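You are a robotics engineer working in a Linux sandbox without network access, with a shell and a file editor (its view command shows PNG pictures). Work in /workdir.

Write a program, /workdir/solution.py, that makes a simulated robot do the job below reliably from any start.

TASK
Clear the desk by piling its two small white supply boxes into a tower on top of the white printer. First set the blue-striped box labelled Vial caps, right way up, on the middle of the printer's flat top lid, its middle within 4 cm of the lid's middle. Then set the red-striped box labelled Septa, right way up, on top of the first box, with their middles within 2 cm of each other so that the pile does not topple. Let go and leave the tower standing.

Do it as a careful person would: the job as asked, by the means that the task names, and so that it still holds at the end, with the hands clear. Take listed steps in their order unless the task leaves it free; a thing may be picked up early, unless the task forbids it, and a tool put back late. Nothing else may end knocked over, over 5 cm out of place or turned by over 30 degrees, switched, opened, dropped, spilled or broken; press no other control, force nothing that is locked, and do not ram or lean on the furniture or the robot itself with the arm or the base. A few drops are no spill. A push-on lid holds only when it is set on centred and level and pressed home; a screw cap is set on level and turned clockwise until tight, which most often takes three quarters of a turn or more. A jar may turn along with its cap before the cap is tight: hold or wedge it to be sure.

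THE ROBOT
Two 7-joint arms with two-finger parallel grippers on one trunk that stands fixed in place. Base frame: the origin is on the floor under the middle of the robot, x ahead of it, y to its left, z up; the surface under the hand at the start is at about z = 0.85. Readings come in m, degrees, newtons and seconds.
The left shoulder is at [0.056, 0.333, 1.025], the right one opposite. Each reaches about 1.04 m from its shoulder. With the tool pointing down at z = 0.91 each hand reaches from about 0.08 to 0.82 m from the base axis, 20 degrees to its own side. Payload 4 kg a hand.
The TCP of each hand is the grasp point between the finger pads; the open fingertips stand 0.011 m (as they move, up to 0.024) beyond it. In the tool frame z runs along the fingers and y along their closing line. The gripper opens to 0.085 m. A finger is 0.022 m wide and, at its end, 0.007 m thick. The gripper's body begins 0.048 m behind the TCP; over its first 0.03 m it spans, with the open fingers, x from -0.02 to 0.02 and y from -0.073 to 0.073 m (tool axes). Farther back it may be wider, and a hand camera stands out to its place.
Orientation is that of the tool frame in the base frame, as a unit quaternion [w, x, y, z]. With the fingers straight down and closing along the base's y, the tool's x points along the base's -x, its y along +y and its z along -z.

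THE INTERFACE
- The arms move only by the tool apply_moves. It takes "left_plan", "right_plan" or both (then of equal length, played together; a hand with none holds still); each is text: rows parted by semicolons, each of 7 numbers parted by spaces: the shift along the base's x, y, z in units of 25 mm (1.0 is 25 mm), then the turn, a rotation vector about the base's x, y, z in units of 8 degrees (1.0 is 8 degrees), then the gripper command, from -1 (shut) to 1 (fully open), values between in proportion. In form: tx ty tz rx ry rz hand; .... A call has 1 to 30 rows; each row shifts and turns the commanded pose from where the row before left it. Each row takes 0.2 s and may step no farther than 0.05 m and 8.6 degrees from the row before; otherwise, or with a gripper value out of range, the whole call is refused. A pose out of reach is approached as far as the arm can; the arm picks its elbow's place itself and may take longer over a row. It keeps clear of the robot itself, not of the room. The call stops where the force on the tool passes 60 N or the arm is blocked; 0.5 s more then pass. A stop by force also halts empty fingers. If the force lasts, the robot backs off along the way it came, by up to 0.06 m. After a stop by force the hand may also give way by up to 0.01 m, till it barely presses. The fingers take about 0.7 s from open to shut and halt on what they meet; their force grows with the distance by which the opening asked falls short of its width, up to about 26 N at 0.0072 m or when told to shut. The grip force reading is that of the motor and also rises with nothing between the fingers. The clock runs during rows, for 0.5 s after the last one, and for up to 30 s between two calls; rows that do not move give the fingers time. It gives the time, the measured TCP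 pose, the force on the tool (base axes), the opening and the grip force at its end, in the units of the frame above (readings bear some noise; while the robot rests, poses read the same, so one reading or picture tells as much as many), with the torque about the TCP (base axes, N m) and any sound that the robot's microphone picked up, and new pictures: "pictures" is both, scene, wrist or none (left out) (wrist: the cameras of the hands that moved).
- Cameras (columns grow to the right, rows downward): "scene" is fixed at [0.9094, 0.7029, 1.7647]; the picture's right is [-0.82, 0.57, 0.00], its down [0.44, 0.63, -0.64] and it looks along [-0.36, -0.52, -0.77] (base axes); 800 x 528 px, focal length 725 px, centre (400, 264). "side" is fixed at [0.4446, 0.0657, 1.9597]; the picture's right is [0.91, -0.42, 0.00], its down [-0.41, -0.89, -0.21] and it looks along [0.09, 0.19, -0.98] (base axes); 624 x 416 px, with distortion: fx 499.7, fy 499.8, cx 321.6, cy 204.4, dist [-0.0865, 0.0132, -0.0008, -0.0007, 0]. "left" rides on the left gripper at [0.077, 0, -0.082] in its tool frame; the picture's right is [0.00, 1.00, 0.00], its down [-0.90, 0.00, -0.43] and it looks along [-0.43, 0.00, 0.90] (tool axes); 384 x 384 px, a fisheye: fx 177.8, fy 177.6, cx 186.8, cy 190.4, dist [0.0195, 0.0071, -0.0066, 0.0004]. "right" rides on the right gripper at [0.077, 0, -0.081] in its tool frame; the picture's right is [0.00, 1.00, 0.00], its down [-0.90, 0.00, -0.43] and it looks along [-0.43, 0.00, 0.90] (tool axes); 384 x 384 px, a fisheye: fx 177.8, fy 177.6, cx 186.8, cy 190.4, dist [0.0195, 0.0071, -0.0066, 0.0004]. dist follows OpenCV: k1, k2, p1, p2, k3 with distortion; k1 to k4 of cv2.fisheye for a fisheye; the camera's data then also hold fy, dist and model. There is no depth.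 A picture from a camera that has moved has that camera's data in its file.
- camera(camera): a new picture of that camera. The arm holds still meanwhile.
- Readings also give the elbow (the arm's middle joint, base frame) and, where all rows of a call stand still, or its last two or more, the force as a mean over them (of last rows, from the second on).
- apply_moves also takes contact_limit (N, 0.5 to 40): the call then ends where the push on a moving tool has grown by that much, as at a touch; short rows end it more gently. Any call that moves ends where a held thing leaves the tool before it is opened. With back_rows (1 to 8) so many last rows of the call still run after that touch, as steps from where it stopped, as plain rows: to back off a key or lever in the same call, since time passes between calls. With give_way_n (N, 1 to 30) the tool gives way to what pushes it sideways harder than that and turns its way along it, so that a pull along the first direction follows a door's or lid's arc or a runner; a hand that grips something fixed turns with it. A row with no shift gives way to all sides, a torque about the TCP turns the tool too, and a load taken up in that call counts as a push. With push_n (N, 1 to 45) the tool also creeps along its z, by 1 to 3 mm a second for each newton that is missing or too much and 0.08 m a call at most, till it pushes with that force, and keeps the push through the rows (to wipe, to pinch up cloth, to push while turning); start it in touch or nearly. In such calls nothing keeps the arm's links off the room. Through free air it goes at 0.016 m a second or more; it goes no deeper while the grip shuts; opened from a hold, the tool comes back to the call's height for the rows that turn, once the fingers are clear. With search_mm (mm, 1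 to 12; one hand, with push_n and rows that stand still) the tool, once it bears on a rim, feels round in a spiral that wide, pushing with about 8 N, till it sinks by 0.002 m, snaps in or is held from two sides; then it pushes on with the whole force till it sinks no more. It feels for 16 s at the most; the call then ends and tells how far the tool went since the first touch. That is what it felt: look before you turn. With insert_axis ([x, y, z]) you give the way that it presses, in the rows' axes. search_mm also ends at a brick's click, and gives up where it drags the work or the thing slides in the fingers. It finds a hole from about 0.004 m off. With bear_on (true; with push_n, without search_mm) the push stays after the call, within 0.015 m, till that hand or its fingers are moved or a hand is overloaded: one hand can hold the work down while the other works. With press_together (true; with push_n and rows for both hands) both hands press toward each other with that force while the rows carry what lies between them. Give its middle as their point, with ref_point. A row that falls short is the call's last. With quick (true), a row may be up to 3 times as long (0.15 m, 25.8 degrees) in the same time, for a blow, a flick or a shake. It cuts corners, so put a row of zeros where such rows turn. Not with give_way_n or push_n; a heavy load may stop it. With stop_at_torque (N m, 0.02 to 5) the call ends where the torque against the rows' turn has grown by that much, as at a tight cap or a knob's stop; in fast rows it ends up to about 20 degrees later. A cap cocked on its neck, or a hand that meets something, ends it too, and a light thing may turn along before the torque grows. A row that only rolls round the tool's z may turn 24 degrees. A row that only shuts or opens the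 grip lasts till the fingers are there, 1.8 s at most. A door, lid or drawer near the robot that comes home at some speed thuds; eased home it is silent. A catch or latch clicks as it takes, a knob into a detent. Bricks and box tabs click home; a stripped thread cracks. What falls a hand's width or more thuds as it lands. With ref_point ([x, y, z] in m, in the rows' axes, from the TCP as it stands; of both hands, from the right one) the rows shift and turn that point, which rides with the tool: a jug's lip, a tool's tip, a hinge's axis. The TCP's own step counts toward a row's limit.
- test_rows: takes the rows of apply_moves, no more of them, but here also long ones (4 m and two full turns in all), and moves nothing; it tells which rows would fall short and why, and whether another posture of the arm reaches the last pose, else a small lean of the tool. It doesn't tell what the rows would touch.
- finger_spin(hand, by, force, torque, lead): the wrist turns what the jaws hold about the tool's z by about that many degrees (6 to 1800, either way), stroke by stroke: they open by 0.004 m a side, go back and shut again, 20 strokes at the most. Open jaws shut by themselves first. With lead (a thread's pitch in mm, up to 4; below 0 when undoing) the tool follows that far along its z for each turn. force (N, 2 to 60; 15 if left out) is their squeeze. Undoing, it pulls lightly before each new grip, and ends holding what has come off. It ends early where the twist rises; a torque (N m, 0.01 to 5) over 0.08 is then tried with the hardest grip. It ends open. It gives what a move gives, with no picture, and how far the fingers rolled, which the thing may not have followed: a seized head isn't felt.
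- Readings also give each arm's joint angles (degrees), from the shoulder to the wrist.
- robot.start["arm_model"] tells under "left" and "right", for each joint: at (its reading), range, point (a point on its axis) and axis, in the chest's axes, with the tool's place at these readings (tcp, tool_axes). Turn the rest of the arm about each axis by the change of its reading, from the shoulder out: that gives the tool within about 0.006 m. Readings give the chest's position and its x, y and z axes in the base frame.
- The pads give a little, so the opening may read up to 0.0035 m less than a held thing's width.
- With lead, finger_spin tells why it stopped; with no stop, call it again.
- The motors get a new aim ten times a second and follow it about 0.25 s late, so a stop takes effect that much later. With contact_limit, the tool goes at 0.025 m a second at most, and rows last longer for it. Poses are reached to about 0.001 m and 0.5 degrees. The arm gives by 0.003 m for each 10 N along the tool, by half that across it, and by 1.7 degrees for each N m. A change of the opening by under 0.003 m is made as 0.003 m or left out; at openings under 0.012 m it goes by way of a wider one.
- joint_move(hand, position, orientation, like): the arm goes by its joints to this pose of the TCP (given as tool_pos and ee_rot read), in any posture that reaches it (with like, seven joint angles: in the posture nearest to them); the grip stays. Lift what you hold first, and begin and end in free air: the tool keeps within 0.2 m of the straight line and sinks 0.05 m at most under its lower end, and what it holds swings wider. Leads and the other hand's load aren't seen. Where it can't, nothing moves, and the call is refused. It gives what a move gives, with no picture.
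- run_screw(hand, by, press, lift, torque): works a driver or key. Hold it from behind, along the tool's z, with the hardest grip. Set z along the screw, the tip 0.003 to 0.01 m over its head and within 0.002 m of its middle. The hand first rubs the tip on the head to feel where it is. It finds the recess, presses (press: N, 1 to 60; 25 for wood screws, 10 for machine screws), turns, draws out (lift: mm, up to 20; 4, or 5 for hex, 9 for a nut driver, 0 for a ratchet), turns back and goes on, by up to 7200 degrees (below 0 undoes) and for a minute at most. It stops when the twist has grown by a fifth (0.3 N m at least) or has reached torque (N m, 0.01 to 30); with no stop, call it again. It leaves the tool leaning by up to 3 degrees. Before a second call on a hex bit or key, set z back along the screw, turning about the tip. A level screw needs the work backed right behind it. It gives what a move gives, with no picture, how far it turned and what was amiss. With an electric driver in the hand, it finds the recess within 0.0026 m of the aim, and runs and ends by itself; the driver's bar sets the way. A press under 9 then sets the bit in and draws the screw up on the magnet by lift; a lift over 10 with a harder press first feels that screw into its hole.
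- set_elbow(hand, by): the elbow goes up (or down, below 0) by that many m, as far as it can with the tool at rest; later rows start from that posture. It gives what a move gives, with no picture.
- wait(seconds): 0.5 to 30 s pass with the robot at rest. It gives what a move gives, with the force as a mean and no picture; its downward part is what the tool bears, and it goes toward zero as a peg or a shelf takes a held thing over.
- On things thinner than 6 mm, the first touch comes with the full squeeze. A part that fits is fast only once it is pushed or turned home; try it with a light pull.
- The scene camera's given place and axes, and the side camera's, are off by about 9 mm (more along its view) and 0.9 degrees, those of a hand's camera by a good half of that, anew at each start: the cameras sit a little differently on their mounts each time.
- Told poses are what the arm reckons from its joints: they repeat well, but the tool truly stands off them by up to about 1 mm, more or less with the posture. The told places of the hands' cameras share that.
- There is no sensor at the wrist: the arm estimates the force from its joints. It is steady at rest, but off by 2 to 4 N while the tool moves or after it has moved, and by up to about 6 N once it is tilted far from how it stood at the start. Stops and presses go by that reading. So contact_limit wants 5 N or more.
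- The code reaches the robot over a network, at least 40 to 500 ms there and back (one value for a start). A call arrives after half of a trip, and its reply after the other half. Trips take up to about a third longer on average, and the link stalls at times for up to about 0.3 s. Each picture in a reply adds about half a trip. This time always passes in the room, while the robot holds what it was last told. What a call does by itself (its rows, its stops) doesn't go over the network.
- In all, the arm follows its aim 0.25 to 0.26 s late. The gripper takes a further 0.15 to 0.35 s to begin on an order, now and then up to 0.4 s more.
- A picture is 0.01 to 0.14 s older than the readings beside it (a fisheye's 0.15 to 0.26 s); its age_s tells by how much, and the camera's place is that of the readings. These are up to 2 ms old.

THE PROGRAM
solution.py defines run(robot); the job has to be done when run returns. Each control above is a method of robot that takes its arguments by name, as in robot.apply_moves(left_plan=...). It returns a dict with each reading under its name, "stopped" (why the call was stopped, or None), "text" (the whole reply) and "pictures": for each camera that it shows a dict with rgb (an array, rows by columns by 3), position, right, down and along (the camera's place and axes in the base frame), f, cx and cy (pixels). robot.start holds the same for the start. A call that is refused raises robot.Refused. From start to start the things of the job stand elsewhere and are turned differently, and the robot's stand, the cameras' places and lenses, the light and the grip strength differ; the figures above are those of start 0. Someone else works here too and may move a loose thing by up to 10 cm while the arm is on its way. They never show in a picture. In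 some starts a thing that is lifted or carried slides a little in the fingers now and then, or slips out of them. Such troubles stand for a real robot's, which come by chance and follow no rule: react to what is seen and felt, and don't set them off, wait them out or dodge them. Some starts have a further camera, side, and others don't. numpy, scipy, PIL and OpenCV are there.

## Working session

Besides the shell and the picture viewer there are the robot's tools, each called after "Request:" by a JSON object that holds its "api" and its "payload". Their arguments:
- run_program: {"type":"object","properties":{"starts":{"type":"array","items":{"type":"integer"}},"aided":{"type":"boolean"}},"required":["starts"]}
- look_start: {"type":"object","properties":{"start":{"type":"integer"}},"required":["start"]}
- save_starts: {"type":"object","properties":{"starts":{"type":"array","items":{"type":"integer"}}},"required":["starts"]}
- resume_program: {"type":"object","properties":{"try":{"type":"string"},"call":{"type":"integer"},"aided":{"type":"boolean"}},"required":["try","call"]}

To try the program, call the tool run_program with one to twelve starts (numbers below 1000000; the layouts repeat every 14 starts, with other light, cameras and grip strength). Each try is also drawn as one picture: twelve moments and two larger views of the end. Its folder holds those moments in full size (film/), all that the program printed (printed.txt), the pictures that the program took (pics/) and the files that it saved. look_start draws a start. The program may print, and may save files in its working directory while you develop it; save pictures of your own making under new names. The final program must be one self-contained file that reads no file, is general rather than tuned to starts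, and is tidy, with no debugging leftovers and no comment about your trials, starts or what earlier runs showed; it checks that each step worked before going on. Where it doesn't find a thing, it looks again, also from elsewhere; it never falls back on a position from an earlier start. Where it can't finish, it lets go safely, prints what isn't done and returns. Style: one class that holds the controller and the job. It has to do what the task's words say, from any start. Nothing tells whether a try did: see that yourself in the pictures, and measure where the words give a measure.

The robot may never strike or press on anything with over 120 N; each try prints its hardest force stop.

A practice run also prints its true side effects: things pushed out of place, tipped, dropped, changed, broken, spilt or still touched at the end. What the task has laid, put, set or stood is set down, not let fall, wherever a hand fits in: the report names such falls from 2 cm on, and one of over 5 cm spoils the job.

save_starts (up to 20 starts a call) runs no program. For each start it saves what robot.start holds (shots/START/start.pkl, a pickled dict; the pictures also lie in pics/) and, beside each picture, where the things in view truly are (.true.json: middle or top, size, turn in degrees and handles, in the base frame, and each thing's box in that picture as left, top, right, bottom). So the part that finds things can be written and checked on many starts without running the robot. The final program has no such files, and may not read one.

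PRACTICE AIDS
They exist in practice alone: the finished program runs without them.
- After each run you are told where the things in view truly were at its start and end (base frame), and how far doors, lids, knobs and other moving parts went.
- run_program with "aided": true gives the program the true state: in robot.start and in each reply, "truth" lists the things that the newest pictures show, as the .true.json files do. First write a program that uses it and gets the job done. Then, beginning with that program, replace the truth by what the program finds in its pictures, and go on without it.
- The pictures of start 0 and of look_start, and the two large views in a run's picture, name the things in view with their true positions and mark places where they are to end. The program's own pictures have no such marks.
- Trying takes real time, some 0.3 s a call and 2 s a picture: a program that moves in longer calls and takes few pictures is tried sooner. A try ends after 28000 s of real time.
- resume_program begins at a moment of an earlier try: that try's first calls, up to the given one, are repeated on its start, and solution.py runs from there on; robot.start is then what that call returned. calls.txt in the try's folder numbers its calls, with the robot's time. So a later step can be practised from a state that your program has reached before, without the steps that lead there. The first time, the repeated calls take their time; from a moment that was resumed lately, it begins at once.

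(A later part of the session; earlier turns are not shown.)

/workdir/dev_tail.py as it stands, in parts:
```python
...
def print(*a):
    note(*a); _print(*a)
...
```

Request:
{"api": "run_program", "payload": {"starts": [1001,2002,3004,4007,5011,6016,7022,8029,9037,10046,11056,12067]}}

```text
start 1001: the program ran to its end; ended at 141 s after 63 calls; force stops 0; side effects: none; picture: runs/013_start1001/film.png
truly, at the start (base frame, m): vial cap box middle [0.441, 0.461, 0.875], turned 171.0 degrees; printer top top [0.905, 0.262, 1.028], turned -90.0 degrees; septa box middle [0.386, 0.177, 0.872], turned -140.0 degrees; tablet jar cap middle [0.71, -0.07, 0.917], turned -85.0 degrees; tablet jar middle [0.71, -0.07, 0.886], turned -85.0 degrees; printer test key middle [0.84, 0.119, 1.03], slid to -0.0 (shut 0.0, open 0.002); printer power switch middle [0.779, 0.119, 0.914], turned to 36.0 degrees (shut 0.0, open 36.0); computer mouse middle [0.625, 0.537, 0.872], turned -85.0 degrees
truly, at the end (base frame, m): vial cap box middle [0.896, 0.263, 1.053], turned 176.0 degrees; printer top top [0.905, 0.262, 1.028], turned -90.0 degrees; septa box middle [0.896, 0.263, 1.1], turned -4.0 degrees; printer test key middle [0.84, 0.119, 1.03], slid to -0.0 (shut 0.0, open 0.002); printer lid middle [0.89, 0.262, 1.014], turned to -0.0 degrees (shut 0.0, open 100.0); paper stack middle [0.76, 0.262, 0.861], turned -90.0 degrees; printer power switch middle [0.779, 0.119, 0.914], turned to 36.0 degrees (shut 0.0, open 36.0); printer middle [0.798, 0.262, 0.939], turned -90.0 degrees; computer mouse middle [0.625, 0.537, 0.872], turned -85.0 degrees; headspace vial middle [0.67, -0.338, 0.892], turned -90.0 degrees; mouse mat middle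 [0.645, 0.52, 0.851], turned -92.0 degrees; crimp vial cap middle [0.67, -0.434, 0.926], turned -90.0 degrees; counting dish middle [0.655, -0.25, 0.859], turned -90.0 degrees; headspace vial middle [0.67, -0.386, 0.892], turned -90.0 degrees
truly, parts that move: printer test key slides from 0 (shut) to 2 (open) mm: -0 at the start, -0 to -0 on the way, -0 at the end; printer power switch turns from 0 (shut) to 36 (open) degrees: 36 at the start, 36 to 36 on the way, 36 at the end; printer lid turns from 0 (shut) to 100 (open) degrees: -0 at the start, -0 to -0 on the way, -0 at the end; keyboard print key slides from 0 (shut) to 2 (open) mm: -0 at the start, -0 to -0 on the way, -0 at the end; keyboard stop key slides from 0 (shut) to 2 (open) mm: -0 at the start, -0 to -0 on the way, -0 at the end; keyboard run key slides from 0 (shut) to 2 (open) mm: -0 at the start, -0 to -0 on the way, -0 at the end
Taking the Vial caps box to a handier place on the desk.
Setback: the Vial caps box is no longer where it was.
Taking the Vial caps box to the printer.
Taking the Septa box to the printer.
The tower stands on the printer.

start 2002: the program ran to its end; ended at 113 s after 52 calls; force stops 0; side effects: none; picture: runs/013_start2002/film.png
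truly, at the start (base frame, m): vial cap box middle [0.337, 0.416, 0.875], turned 120.0 degrees; printer top top [0.855, 0.262, 1.028], turned -90.0 degrees; septa box middle [0.427, 0.237, 0.872], turned -176.0 degrees; computer mouse middle [0.575, 0.537, 0.872], turned -85.0 degrees; mouse mat middle [0.595, 0.52, 0.851], turned -92.0 degrees; tablet jar cap middle [0.66, -0.07, 0.917], turned -85.0 degrees
truly, at the end (base frame, m): vial cap box middle [0.849, 0.264, 1.053], turned -5.0 degrees; printer top top [0.855, 0.262, 1.028], turned -90.0 degrees; septa box middle [0.85, 0.264, 1.1], turned -95.0 degrees; printer test key middle [0.79, 0.119, 1.03], slid to -0.0 (shut 0.0, open 0.002); printer lid middle [0.84, 0.262, 1.014], turned to -0.0 degrees (shut 0.0, open 100.0); paper stack middle [0.71, 0.262, 0.861], turned -90.0 degrees; printer power switch middle [0.729, 0.119, 0.914], turned to 36.0 degrees (shut 0.0, open 36.0); headspace vial middle [0.62, -0.338, 0.892], turned -90.0 degrees; crimp vial cap middle [0.62, -0.434, 0.926], turned -90.0 degrees; counting dish middle [0.605, -0.25, 0.859], turned -90.0 degrees; headspace vial middle [0.62, -0.386, 0.892], turned -90.0 degrees; printer middle [0.748, 0.262, 0.939], turned -90.0 degrees; computer mouse middle [0.575, 0.537, 0.872], turned -85.0 degrees; mouse mat middle [0.595, 0.52, 0.851], turned -92.0 degrees; tablet jar cap middle [0.66, -0.07, 0.917], turned -85.0 degrees; crimp vial middle [0.62, -0.434, 0.89], turned -90.0 degrees
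truly, parts that move: bottle-top dispenser piston slides from 0 (shut) to 20 (open) mm: -0 at the start, -0 to -0 on the way, -0 at the end; printer lid turns from 0 (shut) to 100 (open) degrees: -0 at the start, -0 to -0 on the way, -0 at the end; printer test key slides from 0 (shut) to 2 (open) mm: -0 at the start, -0 to -0 on the way, -0 at the end; printer power switch turns from 0 (shut) to 36 (open) degrees: 36 at the start, 36 to 36 on the way, 36 at the end; keyboard print key slides from 0 (shut) to 2 (open) mm: -0 at the start, -0 to -0 on the way, -0 at the end
Taking the Vial caps box to the printer.
Taking the Septa box to the printer.
The tower stands on the printer.

start 3004: the program ran to its end; ended at 147 s after 72 calls; force stops 0; side effects: none; picture: runs/013_start3004/film.png
truly, at the start (base frame, m): vial cap box middle [0.419, 0.397, 0.875], turned 28.0 degrees; printer top top [0.905, 0.262, 1.028], turned -90.0 degrees; septa box middle [0.491, 0.208, 0.872], turned 177.0 degrees; tablet jar cap middle [0.71, -0.07, 0.917], turned -85.0 degrees; tablet jar middle [0.71, -0.07, 0.886], turned -85.0 degrees; printer test key middle [0.84, 0.119, 1.03], slid to -0.0 (shut 0.0, open 0.002); printer power switch middle [0.779, 0.119, 0.914], turned to 36.0 degrees (shut 0.0, open 36.0); computer mouse middle [0.625, 0.537, 0.872], turned -85.0 degrees
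truly, at the end (base frame, m): vial cap box middle [0.899, 0.264, 1.053], turned -5.0 degrees; printer top top [0.905, 0.262, 1.028], turned -90.0 degrees; septa box middle [0.898, 0.264, 1.1], turned -95.0 degrees; printer test key middle [0.84, 0.119, 1.03], slid to -0.0 (shut 0.0, open 0.002); printer lid middle [0.89, 0.262, 1.014], turned to -0.0 degrees (shut 0.0, open 100.0); paper stack middle [0.76, 0.262, 0.861], turned -90.0 degrees; printer power switch middle [0.779, 0.119, 0.914], turned to 36.0 degrees (shut 0.0, open 36.0); printer middle [0.798, 0.262, 0.939], turned -90.0 degrees; computer mouse middle [0.625, 0.537, 0.872], turned -85.0 degrees; headspace vial middle [0.67, -0.338, 0.892], turned -90.0 degrees; mouse mat middle [0.645, 0.52, 0.851], turned -92.0 degrees; crimp vial cap middle [0.67, -0.434, 0.926], turned -90.0 degrees; counting dish middle [0.655, -0.25, 0.859], turned -90.0 degrees; headspace vial middle [0.67, -0.386, 0.892], turned -90.0 degrees
truly, parts that move: printer test key slides from 0 (shut) to 2 (open) mm: -0 at the start, -0 to -0 on the way, -0 at the end; printer power switch turns from 0 (shut) to 36 (open) degrees: 36 at the start, 36 to 36 on the way, 36 at the end; printer lid turns from 0 (shut) to 100 (open) degrees: -0 at the start, -0 to -0 on the way, -0 at the end; keyboard print key slides from 0 (shut) to 2 (open) mm: -0 at the start, -0 to -0 on the way, -0 at the end
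Taking the Vial caps box to a handier place on the desk.
Taking the Vial caps box to the printer.
Taking the Septa box to the printer.
The tower stands on the printer.

start 4007: the program ran to its end; ended at 106 s after 56 calls; force stops 0; side effects: none; picture: runs/013_start4007/film.png
truly, at the start (base frame, m): vial cap box middle [0.359, 0.431, 0.875], turned -177.0 degrees; printer top top [0.855, 0.262, 1.028], turned -90.0 degrees; septa box middle [0.434, 0.186, 0.872], turned -101.0 degrees; tablet jar cap middle [0.66, -0.07, 0.917], turned -85.0 degrees; tablet jar middle [0.66, -0.07, 0.886], turned -85.0 degrees
truly, at the end (base frame, m): vial cap box middle [0.849, 0.263, 1.053], turned -5.0 degrees; printer top top [0.855, 0.262, 1.028], turned -90.0 degrees; septa box middle [0.852, 0.264, 1.1], turned -5.0 degrees; printer test key middle [0.79, 0.119, 1.03], slid to -0.0 (shut 0.0, open 0.002); printer lid middle [0.84, 0.262, 1.014], turned to -0.0 degrees (shut 0.0, open 100.0); paper stack middle [0.71, 0.262, 0.861], turned -90.0 degrees; printer power switch middle [0.729, 0.119, 0.914], turned to 36.0 degrees (shut 0.0, open 36.0); headspace vial middle [0.62, -0.338, 0.892], turned -90.0 degrees; crimp vial cap middle [0.62, -0.434, 0.926], turned -90.0 degrees; counting dish middle [0.605, -0.25, 0.859], turned -90.0 degrees; headspace vial middle [0.62, -0.386, 0.892], turned -90.0 degrees; printer middle [0.748, 0.262, 0.939], turned -90.0 degrees; computer mouse middle [0.575, 0.537, 0.872], turned -85.0 degrees; mouse mat middle [0.595, 0.52, 0.851], turned -92.0 degrees; tablet jar cap middle [0.66, -0.07, 0.917], turned -85.0 degrees; crimp vial middle [0.62, -0.434, 0.89], turned -90.0 degrees
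truly, parts that move: bottle-top dispenser piston slides from 0 (shut) to 20 (open) mm: -0 at the start, -0 to -0 on the way, -0 at the end; printer lid turns from 0 (shut) to 100 (open) degrees: -0 at the start, -0 to -0 on the way, -0 at the end; printer test key slides from 0 (shut) to 2 (open) mm: -0 at the start, -0 to -0 on the way, -0 at the end; printer power switch turns from 0 (shut) to 36 (open) degrees: 36 at the start, 36 to 36 on the way, 36 at the end; keyboard print key slides from 0 (shut) to 2 (open) mm: -0 at the start, -0 to -0 on the way, -0 at the end; keyboard stop key slides from 0 (shut) to 2 (open) mm: -0 at the start, -0 to -0 on the way, -0 at the end
Taking the Vial caps box to the printer.
Taking the Septa box to the printer.
The tower stands on the printer.

start 5011: the program ran to its end; ended at 101 s after 52 calls; force stops 0; side effects: none; picture: runs/013_start5011/film.png
truly, at the start (base frame, m): vial cap box middle [0.356, 0.44, 0.875], turned 62.0 degrees; printer top top [0.855, 0.262, 1.028], turned -90.0 degrees; septa box middle [0.42, 0.187, 0.872], turned -9.0 degrees; tablet jar cap middle [0.66, -0.07, 0.917], turned -85.0 degrees; computer mouse middle [0.575, 0.537, 0.872], turned -85.0 degrees; tablet jar middle [0.66, -0.07, 0.886], turned -85.0 degrees; mouse mat middle [0.595, 0.52, 0.851], turned -92.0 degrees
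truly, at the end (base frame, m): vial cap box middle [0.848, 0.263, 1.053], turned 175.0 degrees; printer top top [0.855, 0.262, 1.028], turned -90.0 degrees; septa box middle [0.847, 0.263, 1.1], turned 85.0 degrees; printer test key middle [0.79, 0.119, 1.03], slid to -0.0 (shut 0.0, open 0.002); printer lid middle [0.84, 0.262, 1.014], turned to -0.0 degrees (shut 0.0, open 100.0); paper stack middle [0.71, 0.262, 0.861], turned -90.0 degrees; printer power switch middle [0.729, 0.119, 0.914], turned to 36.0 degrees (shut 0.0, open 36.0); headspace vial middle [0.62, -0.338, 0.892], turned -90.0 degrees; crimp vial cap middle [0.62, -0.434, 0.926], turned -90.0 degrees; counting dish middle [0.605, -0.25, 0.859], turned -90.0 degrees; headspace vial middle [0.62, -0.386, 0.892], turned -90.0 degrees; printer middle [0.748, 0.262, 0.939], turned -90.0 degrees; computer mouse middle [0.575, 0.537, 0.872], turned -85.0 degrees; mouse mat middle [0.595, 0.52, 0.851], turned -92.0 degrees; tablet jar cap middle [0.66, -0.07, 0.917], turned -85.0 degrees; crimp vial middle [0.62, -0.434, 0.89], turned -90.0 degrees
truly, parts that move: bottle-top dispenser piston slides from 0 (shut) to 20 (open) mm: -0 at the start, -0 to -0 on the way, -0 at the end; printer lid turns from 0 (shut) to 100 (open) degrees: -0 at the start, -0 to -0 on the way, -0 at the end; printer test key slides from 0 (shut) to 2 (open) mm: -0 at the start, -0 to -0 on the way, -0 at the end; printer power switch turns from 0 (shut) to 36 (open) degrees: 36 at the start, 36 to 36 on the way, 36 at the end; keyboard print key slides from 0 (shut) to 2 (open) mm: -0 at the start, -0 to -0 on the way, -0 at the end; keyboard stop key slides from 0 (shut) to 2 (open) mm: -0 at the start, -0 to -0 on the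 way, -0 at the end
Taking the Vial caps box to the printer.
Taking the Septa box to the printer.
The tower stands on the printer.

start 6016: the program ran to its end; ended at 139 s after 62 calls; force stops 0; side effects: none; picture: runs/013_start6016/film.png
truly, at the start (base frame, m): vial cap box middle [0.4, 0.506, 0.875], turned 146.0 degrees; printer top top [0.905, 0.262, 1.028], turned -90.0 degrees; septa box middle [0.511, 0.227, 0.872], turned 103.0 degrees; tablet jar cap middle [0.71, -0.07, 0.917], turned -85.0 degrees; tablet jar middle [0.71, -0.07, 0.886], turned -85.0 degrees; printer test key middle [0.84, 0.119, 1.03], slid to -0.0 (shut 0.0, open 0.002); printer power switch middle [0.779, 0.119, 0.914], turned to 36.0 degrees (shut 0.0, open 36.0); computer mouse middle [0.625, 0.537, 0.872], turned -85.0 degrees
truly, at the end (base frame, m): vial cap box middle [0.895, 0.261, 1.053], turned -5.0 degrees; printer top top [0.905, 0.262, 1.028], turned -90.0 degrees; septa box middle [0.895, 0.26, 1.1], turned 85.0 degrees; printer test key middle [0.84, 0.119, 1.03], slid to -0.0 (shut 0.0, open 0.002); printer lid middle [0.89, 0.262, 1.014], turned to -0.0 degrees (shut 0.0, open 100.0); paper stack middle [0.76, 0.262, 0.861], turned -90.0 degrees; printer power switch middle [0.779, 0.119, 0.914], turned to 36.0 degrees (shut 0.0, open 36.0); printer middle [0.798, 0.262, 0.939], turned -90.0 degrees; computer mouse middle [0.625, 0.537, 0.872], turned -85.0 degrees; headspace vial middle [0.67, -0.338, 0.892], turned -90.0 degrees; mouse mat middle [0.645, 0.52, 0.851], turned -92.0 degrees; crimp vial cap middle [0.67, -0.434, 0.926], turned -90.0 degrees; counting dish middle [0.655, -0.25, 0.859], turned -90.0 degrees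; headspace vial middle [0.67, -0.386, 0.892], turned -90.0 degrees
truly, parts that move: printer test key slides from 0 (shut) to 2 (open) mm: -0 at the start, -0 to -0 on the way, -0 at the end; printer power switch turns from 0 (shut) to 36 (open) degrees: 36 at the start, 36 to 36 on the way, 36 at the end; printer lid turns from 0 (shut) to 100 (open) degrees: -0 at the start, -0 to -0 on the way, -0 at the end; keyboard print key slides from 0 (shut) to 2 (open) mm: -0 at the start, -0 to -0 on the way, -0 at the end; keyboard stop key slides from 0 (shut) to 2 (open) mm: -0 at the start, -0 to -0 on the way, -0 at the end; keyboard run key slides from 0 (shut) to 2 (open) mm: -0 at the start, -0 to -0 on the way, -0 at the end
Taking the Vial caps box to the printer.
Setback: the Vial caps box is no longer where it was.
Taking the Vial caps box to the printer.
Taking the Septa box to the printer.
The tower stands on the printer.

start 7022: the program ran to its end; ended at 164 s after 86 calls; force stops 0; side effects: none; picture: runs/013_start7022/film.png
truly, at the start (base frame, m): vial cap box middle [0.419, 0.397, 0.875], turned 28.0 degrees; printer top top [0.905, 0.262, 1.028], turned -90.0 degrees; septa box middle [0.491, 0.208, 0.872], turned 177.0 degrees; tablet jar cap middle [0.71, -0.07, 0.917], turned -85.0 degrees; tablet jar middle [0.71, -0.07, 0.886], turned -85.0 degrees; printer test key middle [0.84, 0.119, 1.03], slid to -0.0 (shut 0.0, open 0.002); printer power switch middle [0.779, 0.119, 0.914], turned to 36.0 degrees (shut 0.0, open 36.0)
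truly, at the end (base frame, m): vial cap box middle [0.899, 0.26, 1.053], turned -5.0 degrees; printer top top [0.905, 0.262, 1.028], turned -90.0 degrees; septa box middle [0.899, 0.26, 1.1], turned -95.0 degrees; printer test key middle [0.84, 0.119, 1.03], slid to -0.0 (shut 0.0, open 0.002); printer lid middle [0.89, 0.262, 1.014], turned to -0.0 degrees (shut 0.0, open 100.0); paper stack middle [0.76, 0.262, 0.861], turned -90.0 degrees; printer power switch middle [0.779, 0.119, 0.914], turned to 36.0 degrees (shut 0.0, open 36.0); printer middle [0.798, 0.262, 0.939], turned -90.0 degrees; computer mouse middle [0.625, 0.537, 0.872], turned -85.0 degrees; headspace vial middle [0.67, -0.338, 0.892], turned -90.0 degrees; mouse mat middle [0.645, 0.52, 0.851], turned -92.0 degrees; crimp vial cap middle [0.67, -0.434, 0.926], turned -90.0 degrees; counting dish middle [0.655, -0.25, 0.859], turned -90.0 degrees; headspace vial middle [0.67, -0.386, 0.892], turned -90.0 degrees
truly, parts that move: printer test key slides from 0 (shut) to 2 (open) mm: -0 at the start, -0 to -0 on the way, -0 at the end; printer power switch turns from 0 (shut) to 36 (open) degrees: 36 at the start, 36 to 36 on the way, 36 at the end; printer lid turns from 0 (shut) to 100 (open) degrees: -0 at the start, -0 to -0 on the way, -0 at the end; keyboard print key slides from 0 (shut) to 2 (open) mm: -0 at the start, -0 to -0 on the way, -0 at the end
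Taking the Vial caps box to a handier place on the desk.
Setback: the Vial caps box is no longer where it was.
Taking the Vial caps box to a handier place on the desk.
Taking the Vial caps box to the printer.
Taking the Septa box to the printer.
The tower stands on the printer.

start 8029: the program ran to its end; ended at 158 s after 72 calls; force stops 0; side effects: none; picture: runs/013_start8029/film.png
truly, at the start (base frame, m): vial cap box middle [0.441, 0.461, 0.875], turned 171.0 degrees; printer top top [0.905, 0.262, 1.028], turned -90.0 degrees; septa box middle [0.386, 0.177, 0.872], turned -140.0 degrees; tablet jar cap middle [0.71, -0.07, 0.917], turned -85.0 degrees; tablet jar middle [0.71, -0.07, 0.886], turned -85.0 degrees; printer test key middle [0.84, 0.119, 1.03], slid to -0.0 (shut 0.0, open 0.002); printer power switch middle [0.779, 0.119, 0.914], turned to 36.0 degrees (shut 0.0, open 36.0); computer mouse middle [0.625, 0.537, 0.872], turned -85.0 degrees
truly, at the end (base frame, m): vial cap box middle [0.898, 0.262, 1.053], turned -5.0 degrees; printer top top [0.905, 0.262, 1.028], turned -90.0 degrees; septa box middle [0.899, 0.262, 1.1], turned -5.0 degrees; printer test key middle [0.84, 0.119, 1.03], slid to -0.0 (shut 0.0, open 0.002); printer lid middle [0.89, 0.262, 1.014], turned to -0.0 degrees (shut 0.0, open 100.0); paper stack middle [0.76, 0.262, 0.861], turned -90.0 degrees; printer power switch middle [0.779, 0.119, 0.914], turned to 36.0 degrees (shut 0.0, open 36.0); printer middle [0.798, 0.262, 0.939], turned -90.0 degrees; computer mouse middle [0.625, 0.537, 0.872], turned -85.0 degrees; mouse mat middle [0.645, 0.52, 0.851], turned -92.0 degrees; headspace vial middle [0.67, -0.338, 0.892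], turned -90.0 degrees; crimp vial cap middle [0.67, -0.434, 0.926], turned -90.0 degrees; counting dish middle [0.655, -0.25, 0.859], turned -90.0 degrees; headspace vial middle [0.67, -0.386, 0.892], turned -90.0 degrees
truly, parts that move: printer test key slides from 0 (shut) to 2 (open) mm: -0 at the start, -0 to -0 on the way, -0 at the end; printer power switch turns from 0 (shut) to 36 (open) degrees: 36 at the start, 36 to 36 on the way, 36 at the end; printer lid turns from 0 (shut) to 100 (open) degrees: -0 at the start, -0 to -0 on the way, -0 at the end; keyboard print key slides from 0 (shut) to 2 (open) mm: -0 at the start, -0 to -0 on the way, -0 at the end; keyboard stop key slides from 0 (shut) to 2 (open) mm: -0 at the start, -0 to -0 on the way, -0 at the end; keyboard run key slides from 0 (shut) to 2 (open) mm: -0 at the start, -0 to -0 on the way, -0 at the end
Taking the Vial caps box to a handier place on the desk.
Taking the Vial caps box to the printer.
Taking the Septa box to the printer.
The tower stands on the printer.

start 9037: the program ran to its end; ended at 151 s after 75 calls; force stops 0; side effects: none; picture: runs/013_start9037/film.png
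truly, at the start (base frame, m): vial cap box middle [0.441, 0.461, 0.875], turned 171.0 degrees; printer top top [0.905, 0.262, 1.028], turned -90.0 degrees; septa box middle [0.386, 0.177, 0.872], turned -140.0 degrees; tablet jar cap middle [0.71, -0.07, 0.917], turned -85.0 degrees; tablet jar middle [0.71, -0.07, 0.886], turned -85.0 degrees; printer test key middle [0.84, 0.119, 1.03], slid to -0.0 (shut 0.0, open 0.002); printer power switch middle [0.779, 0.119, 0.914], turned to 36.0 degrees (shut 0.0, open 36.0); computer mouse middle [0.625, 0.537, 0.872], turned -85.0 degrees
truly, at the end (base frame, m): vial cap box middle [0.9, 0.259, 1.053], turned -5.0 degrees; printer top top [0.905, 0.262, 1.028], turned -90.0 degrees; septa box middle [0.901, 0.258, 1.1], turned -5.0 degrees; printer test key middle [0.84, 0.119, 1.03], slid to -0.0 (shut 0.0, open 0.002); printer lid middle [0.89, 0.262, 1.014], turned to -0.0 degrees (shut 0.0, open 100.0); paper stack middle [0.76, 0.262, 0.861], turned -90.0 degrees; printer power switch middle [0.779, 0.119, 0.914], turned to 36.0 degrees (shut 0.0, open 36.0); printer middle [0.798, 0.262, 0.939], turned -90.0 degrees; computer mouse middle [0.625, 0.537, 0.872], turned -85.0 degrees; headspace vial middle [0.67, -0.338, 0.892], turned -90.0 degrees; mouse mat middle [0.645, 0.52, 0.851], turned -92.0 degrees; crimp vial cap middle [0.67, -0.434, 0.926], turned -90.0 degrees; counting dish middle [0.655, -0.25, 0.859], turned -90.0 degrees; headspace vial middle [0.67, -0.386, 0.892], turned -90.0 degrees
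truly, parts that move: printer test key slides from 0 (shut) to 2 (open) mm: -0 at the start, -0 to -0 on the way, -0 at the end; printer power switch turns from 0 (shut) to 36 (open) degrees: 36 at the start, 36 to 36 on the way, 36 at the end; printer lid turns from 0 (shut) to 100 (open) degrees: -0 at the start, -0 to -0 on the way, -0 at the end; keyboard print key slides from 0 (shut) to 2 (open) mm: -0 at the start, -0 to -0 on the way, -0 at the end; keyboard stop key slides from 0 (shut) to 2 (open) mm: -0 at the start, -0 to -0 on the way, -0 at the end; keyboard run key slides from 0 (shut) to 2 (open) mm: -0 at the start, -0 to -0 on the way, -0 at the end
Taking the Vial caps box to a handier place on the desk.
Taking the Vial caps box to the printer.
Taking the Septa box to the printer.
The tower stands on the printer.

start 10046: the program ran to its end; ended at 160 s after 72 calls; force stops 0; side effects: none; picture: runs/013_start10046/film.png
truly, at the start (base frame, m): vial cap box middle [0.419, 0.397, 0.875], turned 28.0 degrees; printer top top [0.905, 0.262, 1.028], turned -90.0 degrees; septa box middle [0.491, 0.208, 0.872], turned 177.0 degrees; tablet jar cap middle [0.71, -0.07, 0.917], turned -85.0 degrees; tablet jar middle [0.71, -0.07, 0.886], turned -85.0 degrees; printer test key middle [0.84, 0.119, 1.03], slid to -0.0 (shut 0.0, open 0.002); printer power switch middle [0.779, 0.119, 0.914], turned to 36.0 degrees (shut 0.0, open 36.0)
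truly, at the end (base frame, m): vial cap box middle [0.898, 0.262, 1.053], turned -5.0 degrees; printer top top [0.905, 0.262, 1.028], turned -90.0 degrees; septa box middle [0.898, 0.262, 1.1], turned -95.0 degrees; printer test key middle [0.84, 0.119, 1.03], slid to -0.0 (shut 0.0, open 0.002); printer lid middle [0.89, 0.262, 1.014], turned to -0.0 degrees (shut 0.0, open 100.0); paper stack middle [0.76, 0.262, 0.861], turned -90.0 degrees; printer power switch middle [0.779, 0.119, 0.914], turned to 36.0 degrees (shut 0.0, open 36.0); printer middle [0.798, 0.262, 0.939], turned -90.0 degrees; computer mouse middle [0.625, 0.537, 0.872], turned -85.0 degrees; headspace vial middle [0.67, -0.338, 0.892], turned -90.0 degrees; mouse mat middle [0.645, 0.52, 0.851], turned -92.0 degrees; crimp vial cap middle [0.67, -0.434, 0.926], turned -90.0 degrees; counting dish middle [0.655, -0.25, 0.859], turned -90.0 degrees; headspace vial middle [0.67, -0.386, 0.892], turned -90.0 degrees
truly, parts that move: printer test key slides from 0 (shut) to 2 (open) mm: -0 at the start, -0 to -0 on the way, -0 at the end; printer power switch turns from 0 (shut) to 36 (open) degrees: 36 at the start, 36 to 36 on the way, 36 at the end; printer lid turns from 0 (shut) to 100 (open) degrees: -0 at the start, -0 to -0 on the way, -0 at the end; keyboard print key slides from 0 (shut) to 2 (open) mm: -0 at the start, -0 to -0 on the way, -0 at the end
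Taking the Vial caps box to a handier place on the desk.
Taking the Vial caps box to the printer.
Taking the Septa box to the printer.
The tower stands on the printer.

start 11056: the program ran to its end; ended at 119 s after 59 calls; force stops 0; side effects: none; picture: runs/013_start11056/film.png
truly, at the start (base frame, m): vial cap box middle [0.4, 0.506, 0.875], turned 146.0 degrees; printer top top [0.905, 0.262, 1.028], turned -90.0 degrees; septa box middle [0.511, 0.227, 0.872], turned 103.0 degrees; tablet jar cap middle [0.71, -0.07, 0.917], turned -85.0 degrees
truly, at the end (base frame, m): vial cap box middle [0.897, 0.267, 1.053], turned 175.0 degrees; printer top top [0.905, 0.262, 1.028], turned -90.0 degrees; septa box middle [0.898, 0.268, 1.1], turned 175.0 degrees; printer test key middle [0.84, 0.119, 1.03], slid to -0.0 (shut 0.0, open 0.002); printer lid middle [0.89, 0.262, 1.014], turned to -0.0 degrees (shut 0.0, open 100.0); paper stack middle [0.76, 0.262, 0.861], turned -90.0 degrees; printer power switch middle [0.779, 0.119, 0.914], turned to 36.0 degrees (shut 0.0, open 36.0); printer middle [0.798, 0.262, 0.939], turned -90.0 degrees; computer mouse middle [0.625, 0.537, 0.872], turned -85.0 degrees; mouse mat middle [0.645, 0.52, 0.851], turned -92.0 degrees; headspace vial middle [0.67, -0.338, 0.892], turned -90.0 degrees; crimp vial cap middle [0.67, -0.434, 0.926], turned -90.0 degrees; counting dish middle [0.655, -0.25, 0.859], turned -90.0 degrees; headspace vial middle [0.67, -0.386, 0.892], turned -90.0 degrees
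truly, parts that move: printer test key slides from 0 (shut) to 2 (open) mm: -0 at the start, -0 to -0 on the way, -0 at the end; printer lid turns from 0 (shut) to 100 (open) degrees: -0 at the start, -0 to -0 on the way, -0 at the end; printer power switch turns from 0 (shut) to 36 (open) degrees: 36 at the start, 36 to 36 on the way, 36 at the end; keyboard print key slides from 0 (shut) to 2 (open) mm: -0 at the start, -0 to -0 on the way, -0 at the end; keyboard stop key slides from 0 (shut) to 2 (open) mm: -0 at the start, -0 to -0 on the way, -0 at the end; keyboard run key slides from 0 (shut) to 2 (open) mm: -0 at the start, -0 to -0 on the way, -0 at the end; instrument bench seventh medium drawer slides from 0 (shut) to 380 (open) mm: 0 at the start, 0 to 0 on the way, 0 at the end
Taking the Vial caps box to the printer.
Setback: the Vial caps box is no longer where it was.
Taking the Vial caps box to the printer.
Taking the Septa box to the printer.
The tower stands on the printer.

start 12067: the program ran to its end; ended at 104 s after 56 calls; force stops 0; side effects: none; picture: runs/013_start12067/film.png
truly, at the start (base frame, m): vial cap box middle [0.356, 0.44, 0.875], turned 62.0 degrees; printer top top [0.855, 0.262, 1.028], turned -90.0 degrees; septa box middle [0.42, 0.187, 0.872], turned -9.0 degrees; tablet jar cap middle [0.66, -0.07, 0.917], turned -85.0 degrees; tablet jar middle [0.66, -0.07, 0.886], turned -85.0 degrees; printer test key middle [0.79, 0.119, 1.03], slid to -0.0 (shut 0.0, open 0.002); printer power switch middle [0.729, 0.119, 0.914], turned to 36.0 degrees (shut 0.0, open 36.0); bottle-top dispenser piston middle [0.82, -0.19, 1.143], slid to -0.0 (shut 0.0, open 0.02); counting dish middle [0.605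, -0.25, 0.859], turned -90.0 degrees
truly, at the end (base frame, m): vial cap box middle [0.847, 0.261, 1.053], turned 175.0 degrees; printer top top [0.855, 0.262, 1.028], turned -90.0 degrees; septa box middle [0.846, 0.261, 1.1], turned 85.0 degrees; printer test key middle [0.79, 0.119, 1.03], slid to -0.0 (shut 0.0, open 0.002); printer lid middle [0.84, 0.262, 1.014], turned to -0.0 degrees (shut 0.0, open 100.0); paper stack middle [0.71, 0.262, 0.861], turned -90.0 degrees; printer power switch middle [0.729, 0.119, 0.914], turned to 36.0 degrees (shut 0.0, open 36.0); headspace vial middle [0.62, -0.338, 0.892], turned -90.0 degrees; crimp vial cap middle [0.62, -0.434, 0.926], turned -90.0 degrees; counting dish middle [0.605, -0.25, 0.859], turned -90.0 degrees; headspace vial middle [0.62, -0.386, 0.892], turned -90.0 degrees; printer middle [0.748, 0.262, 0.939], turned -90.0 degrees; computer mouse middle [0.575, 0.537, 0.872], turned -85.0 degrees; mouse mat middle [0.595, 0.52, 0.851], turned -92.0 degrees; tablet jar cap middle [0.66, -0.07, 0.917], turned -85.0 degrees; crimp vial middle [0.62, -0.434, 0.89], turned -90.0 degrees
truly, parts that move: printer test key slides from 0 (shut) to 2 (open) mm: -0 at the start, -0 to -0 on the way, -0 at the end; printer power switch turns from 0 (shut) to 36 (open) degrees: 36 at the start, 36 to 36 on the way, 36 at the end; bottle-top dispenser piston slides from 0 (shut) to 20 (open) mm: -0 at the start, -0 to -0 on the way, -0 at the end; printer lid turns from 0 (shut) to 100 (open) degrees: -0 at the start, -0 to -0 on the way, -0 at the end; keyboard print key slides from 0 (shut) to 2 (open) mm: -0 at the start, -0 to -0 on the way, -0 at the end; keyboard stop key slides from 0 (shut) to 2 (open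) mm: -0 at the start, -0 to -0 on the way, -0 at the end; instrument bench seventh top drawer slides from 0 (shut) to 380 (open) mm: 0 at the start, 0 to 0 on the way, 0 at the end; instrument bench seventh medium drawer slides from 0 (shut) to 380 (open) mm: 0 at the start, 0 to 0 on the way, 0 at the end
Taking the Vial caps box to the printer.
Taking the Septa box to the printer.
The tower stands on the printer.
```

```bash
cd /workdir && grep -h contrast runs/013_*/dev.txt | awk '{print $2}' | sort -n | tr '\n' ' '; echo; python - <<'EOF'
import glob, re, numpy as np
for f in sorted(glob.glob('runs/013_*/dev.txt')):
    L = {'Vial':[], 'Sept':[]}
    for l in open(f):
        m = re.match(r'\s+like (\w+) ([\d.]+) (-?[\d.]+)', l)
        if m: L[m[1]].append((float(m[2]), float(m[3])))
    out = f[9:-8].ljust(11)
    for k, v in L.items():
        v = np.array(v); ok = (v[:,0] > 0.74) & (v[:,1] > 0)
        out += f" | {k} ok like min {v[ok,0].min():.2f} med {np.median(v[ok,0]):.2f} stripe min {v[ok,1].min():.2f}; rej {[tuple(x) for x in v[~ok].tolist()][:4]}"
    print(out)
EOF
```

```text
0.54 0.55 0.57 0.57 0.59 0.6 0.6 0.6 0.61 0.61 0.63 0.63 0.64 0.65 0.65 0.66 0.67 0.67 0.67 0.67 0.68 0.68 0.69 0.71 
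start1001   | Vial ok like min 0.88 med 0.91 stripe min 0.16; rej [(0.69, 0.24), (0.57, 0.21), (0.7, -0.27)] | Sept ok like min 0.87 med 0.91 stripe min 0.05; rej [(0.6, -0.33), (0.6, 0.01), (0.6, -0.04), (0.61, 0.01)]
start10046  | Vial ok like min 0.89 med 0.92 stripe min 0.16; rej [(0.66, -0.2)] | Sept ok like min 0.89 med 0.92 stripe min 0.12; rej [(0.56, -0.3), (0.63, -0.18), (0.64, -0.18), (0.56, 1.29)]
start11056  | Vial ok like min 0.78 med 0.91 stripe min 0.14; rej [(0.56, 0.28), (0.7, -0.24)] | Sept ok like min 0.89 med 0.91 stripe min 0.12; rej [(0.61, -0.27), (0.62, -0.2), (0.64, -0.21), (0.66, -0.18)]
start12067  | Vial ok like min 0.90 med 0.92 stripe min 0.14; rej [(0.63, -0.28)] | Sept ok like min 0.89 med 0.92 stripe min 0.16; rej [(0.62, 0.01), (0.55, 1.33), (0.59, 0.02), (0.6, 0.01)]
start2002   | Vial ok like min 0.89 med 0.93 stripe min 0.15; rej [(0.67, -0.21)] | Sept ok like min 0.89 med 0.92 stripe min 0.11; rej [(0.61, -0.25), (0.56, 0.0), (0.6, 0.02), (0.56, 1.32)]
start3004   | Vial ok like min 0.90 med 0.93 stripe min 0.18; rej [(0.67, -0.15)] | Sept ok like min 0.89 med 0.91 stripe min 0.08; rej [(0.59, -0.31), (0.64, -0.22), (0.64, -0.21), (0.55, 1.22)]
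start4007   | Vial ok like min 0.88 med 0.93 stripe min 0.12; rej [(0.72, -0.24)] | Sept ok like min 0.86 med 0.92 stripe min 0.10; rej [(0.66, -0.19), (0.64, -0.19), (0.56, 0.02), (0.63, 0.01)]
start5011   | Vial ok like min 0.88 med 0.92 stripe min 0.14; rej [(0.68, -0.18)] | Sept ok like min 0.86 med 0.90 stripe min 0.12; rej [(0.58, -0.0), (0.6, 0.02), (0.57, -0.0), (0.68, -0.18)]
start6016   | Vial ok like min 0.75 med 0.88 stripe min 0.08; rej [(0.7, 0.04), (0.65, -0.22)] | Sept ok like min 0.79 med 0.90 stripe min 0.06; rej [(0.56, -0.24), (0.65, -0.15), (0.58, -0.24), (0.62, -0.12)]
start7022   | Vial ok like min 0.87 med 0.93 stripe min 0.15; rej [(0.72, 0.31), (0.56, 0.0), (0.67, -0.16)] | Sept ok like min 0.86 med 0.91 stripe min 0.10; rej [(0.61, -0.27), (0.63, 0.01), (0.59, 0.01), (0.6, 0.01)]
start8029   | Vial ok like min 0.86 med 0.92 stripe min 0.20; rej [(0.68, -0.26)] | Sept ok like min 0.89 med 0.91 stripe min 0.11; rej [(0.6, -0.41), (0.58, -0.4), (0.56, 0.0), (0.56, -0.38)]
start9037   | Vial ok like min 0.89 med 0.91 stripe min 0.15; rej [(0.56, -0.02), (0.76, -0.19)] | Sept ok like min 0.87 med 0.91 stripe min 0.10; rej [(0.6, -0.25), (0.6, -0.24), (0.62, -0.25), (0.57, 0.0)]
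```

View /workdir/runs/013_start7022/film.png

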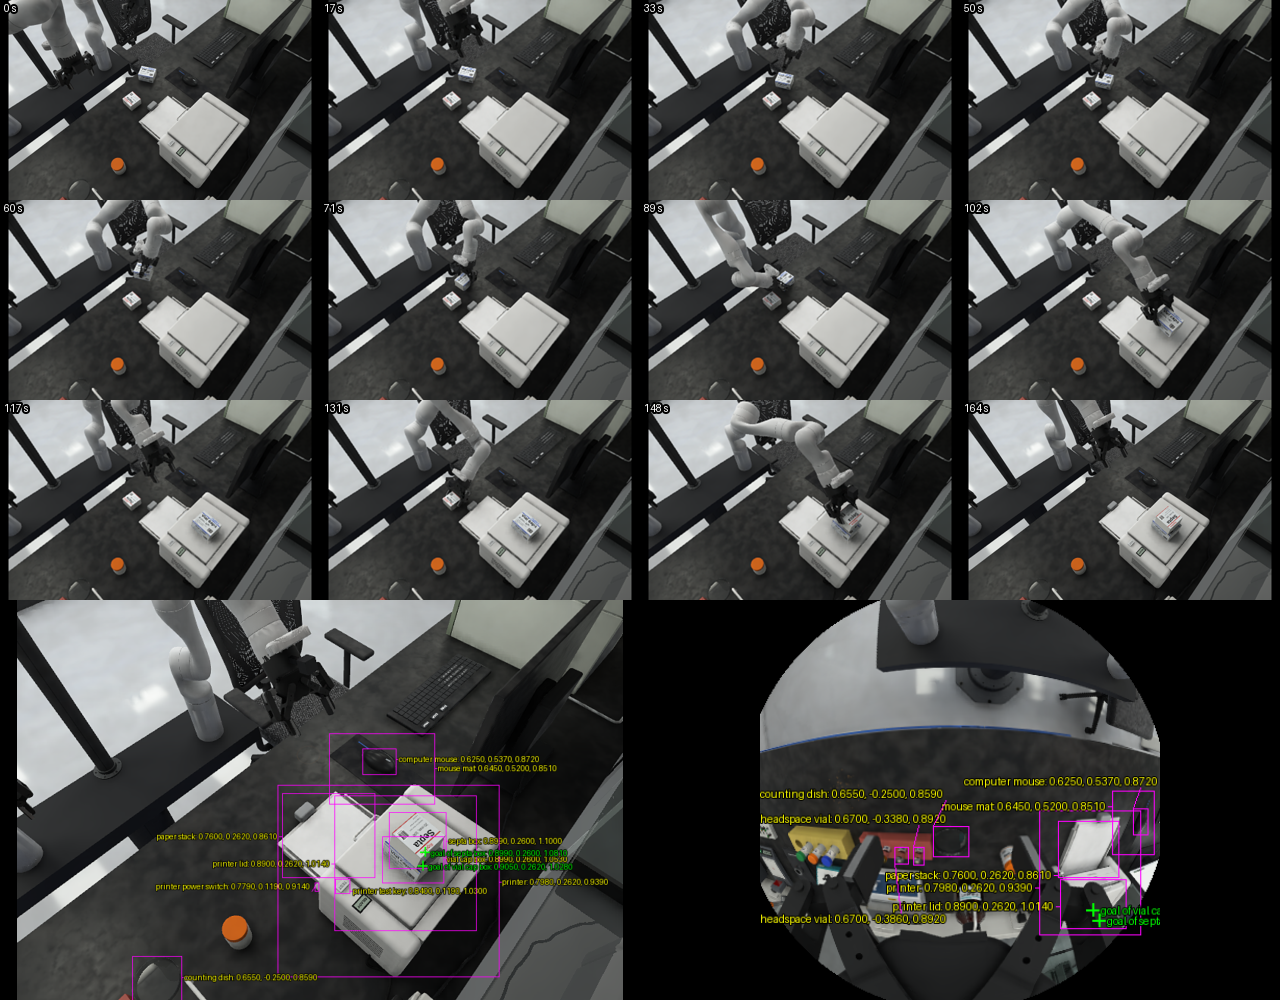

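```bash
cd /workdir && grep -v "^  plan" runs/013_start6016/dev.txt | grep -v "like .... 0.[56]" | cut -c1-170; python - <<'EOF'
import glob, cv2, numpy as np
fs = sorted(glob.glob('/workdir/runs/013_start6016/pics/*_left.png'))
ims = [cv2.imread(f) for f in fs[:12]]
cv2.imwrite('/workdir/view/s6016.png', np.vstack([np.hstack(ims[i:i+4]) for i in (0,4,8)]))
EOF
```

```text
    like Vial 0.7 0.04 [0.397 0.505 0.902]
    like Sept 0.79 0.06 [0.516 0.224 0.883]
  t=0 at [0.344 0.421 1.188] [-180.    0.] w=0.0851 f=0.1 | Vial - | Sept [0.515 0.224 0.895] 103 t5 
    like Vial 0.91 0.14 [0.398 0.509 0.901]
    like Sept 0.91 0.14 [0.511 0.23  0.9  ]
  t=13 at [0.35 0.37 1.15] [ 0. 10.] w=0.0851 f=0.1 | Vial [0.399 0.507 0.9  ] 147 t2 | Sept [0.513 0.226 0.895] 103 t3 
  contrast 0.67 [0.896 0.264 0.85  0.   ]
  contrast 0.68 [0.895 0.261 0.85  0.   ]
Taking the Vial caps box to the printer.
    like Vial 0.87 0.24 [0.409 0.491 0.903]
  t=30 at [0.414 0.498 0.964] [147.  43.] w=0.0851 f=0.1 | Vial [0.408 0.491 0.902] 145 t1 | Sept - 
  t=33 at [0.424 0.48  0.966] [145.  43.] w=0.0851 f=0.0 | Vial - | Sept - 
Setback: the Vial caps box is no longer where it was.
    like Vial 0.85 0.16 [0.442 0.424 0.902]
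  t=37 at [0.424 0.48  1.046] [145.  43.] w=0.0851 f=0.0 | Vial [0.442 0.424 0.9  ] 140 t2 | Sept - 
Taking the Vial caps box to the printer.
    like Vial 0.87 0.24 [0.442 0.423 0.901]
  t=52 at [0.459 0.41  0.963] [140.  43.] w=0.0851 f=0.1 | Vial [0.441 0.423 0.901] 139 t1 | Sept - 
    like Vial 0.87 0.28 [0.441 0.423 0.901]
  t=56 at [0.456 0.411 0.93 ] [139.  43.] w=0.0851 f=0.0 | Vial [0.441 0.423 0.901] 139 t1 
    like Vial 0.88 0.39 [0.442 0.423 0.901]
  t=59 at [0.456 0.41  0.885] [139.  43.] w=0.0851 f=0.1 | Vial [0.442 0.423 0.901] 139 t1 
    like Vial 0.88 0.37 [0.669 0.282 1.161]
  t=70 at [0.65  0.283 1.147] [-5. 43.] w=0.0688 f=19.7 | Vial* [0.669 0.282 1.161] -5 t1 
    like Vial 0.9 0.38 [0.895 0.26  1.112]
  t=74 at [0.875 0.262 1.1  ] [-5. 43.] w=0.0688 f=19.5 | Vial* [0.895 0.26  1.112] -5 t1 
    like Vial 0.89 0.36 [0.894 0.26  1.078]
  t=80 at [0.875 0.262 1.064] [-5. 43.] w=0.0688 f=19.6 | Vial* [0.894 0.26  1.078] -5 t2 stopped in row 18 
    like Vial 0.84 0.13 [0.896 0.261 1.076]
  t=86 at [0.75  0.274 1.208] [-5. 43.] w=0.0851 f=0.0 | Vial [0.896 0.261 1.076] -5 t2 | Sept - 
Taking the Septa box to the printer.
    like Sept 0.92 0.3 [0.51  0.226 0.897]
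  t=97 at [0.503 0.224 0.959] [13. 43.] w=0.0851 f=0.1 | Vial - | Sept [0.51  0.227 0.896] 102 t2 
    like Sept 0.92 0.3 [0.51  0.227 0.896]
  t=101 at [0.5   0.225 0.925] [12. 43.] w=0.0851 f=0.1 | Sept [0.51  0.227 0.896] 102 t3 
    like Sept 0.88 0.38 [0.51  0.227 0.895]
  t=104 at [0.5   0.225 0.879] [12. 43.] w=0.0851 f=0.0 | Sept [0.51  0.227 0.895] 102 t2 
    like Vial 0.75 0.08 [0.897 0.26  1.076]
    like Sept 0.87 0.29 [0.66  0.284 1.163]
  t=112 at [0.651 0.284 1.148] [-5. 43.] w=0.0688 f=19.9 | Vial [0.897 0.261 1.076] -5 t3 | Sept* [0.66  0.284 1.163] 85 t4 
    like Vial 0.9 0.18 [0.894 0.261 1.078]
    like Sept 0.89 0.24 [0.745 0.273 1.163]
  t=116 at [0.736 0.273 1.149] [-5. 43.] w=0.0688 f=19.7 | Vial [0.894 0.261 1.078] -5 t1 | Sept* [0.745 0.273 1.163] 85 t3 
    like Sept 0.9 0.25 [0.894 0.261 1.158]
  t=119 at [0.884 0.261 1.144] [-5. 43.] w=0.0688 f=19.6 | Sept* [0.894 0.261 1.158] 85 t3 
    like Sept 0.9 0.25 [0.894 0.261 1.122]
  t=126 at [0.884 0.261 1.107] [-5. 43.] w=0.0688 f=19.8 | Sept* [0.894 0.261 1.122] 85 t2 stopped in row 22 
    like Sept 0.94 0.22 [0.894 0.26  1.123]
  t=132 at [0.751 0.274 1.207] [-5. 43.] w=0.0851 f=0.1 | Vial - | Sept [0.894 0.26  1.123] 85 t1 
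The tower stands on the printer.
printer [0.895 0.261 0.85  0.   ] mount [-0.016  1.739 -1.819 -1.084 -1.485  6.538]
```

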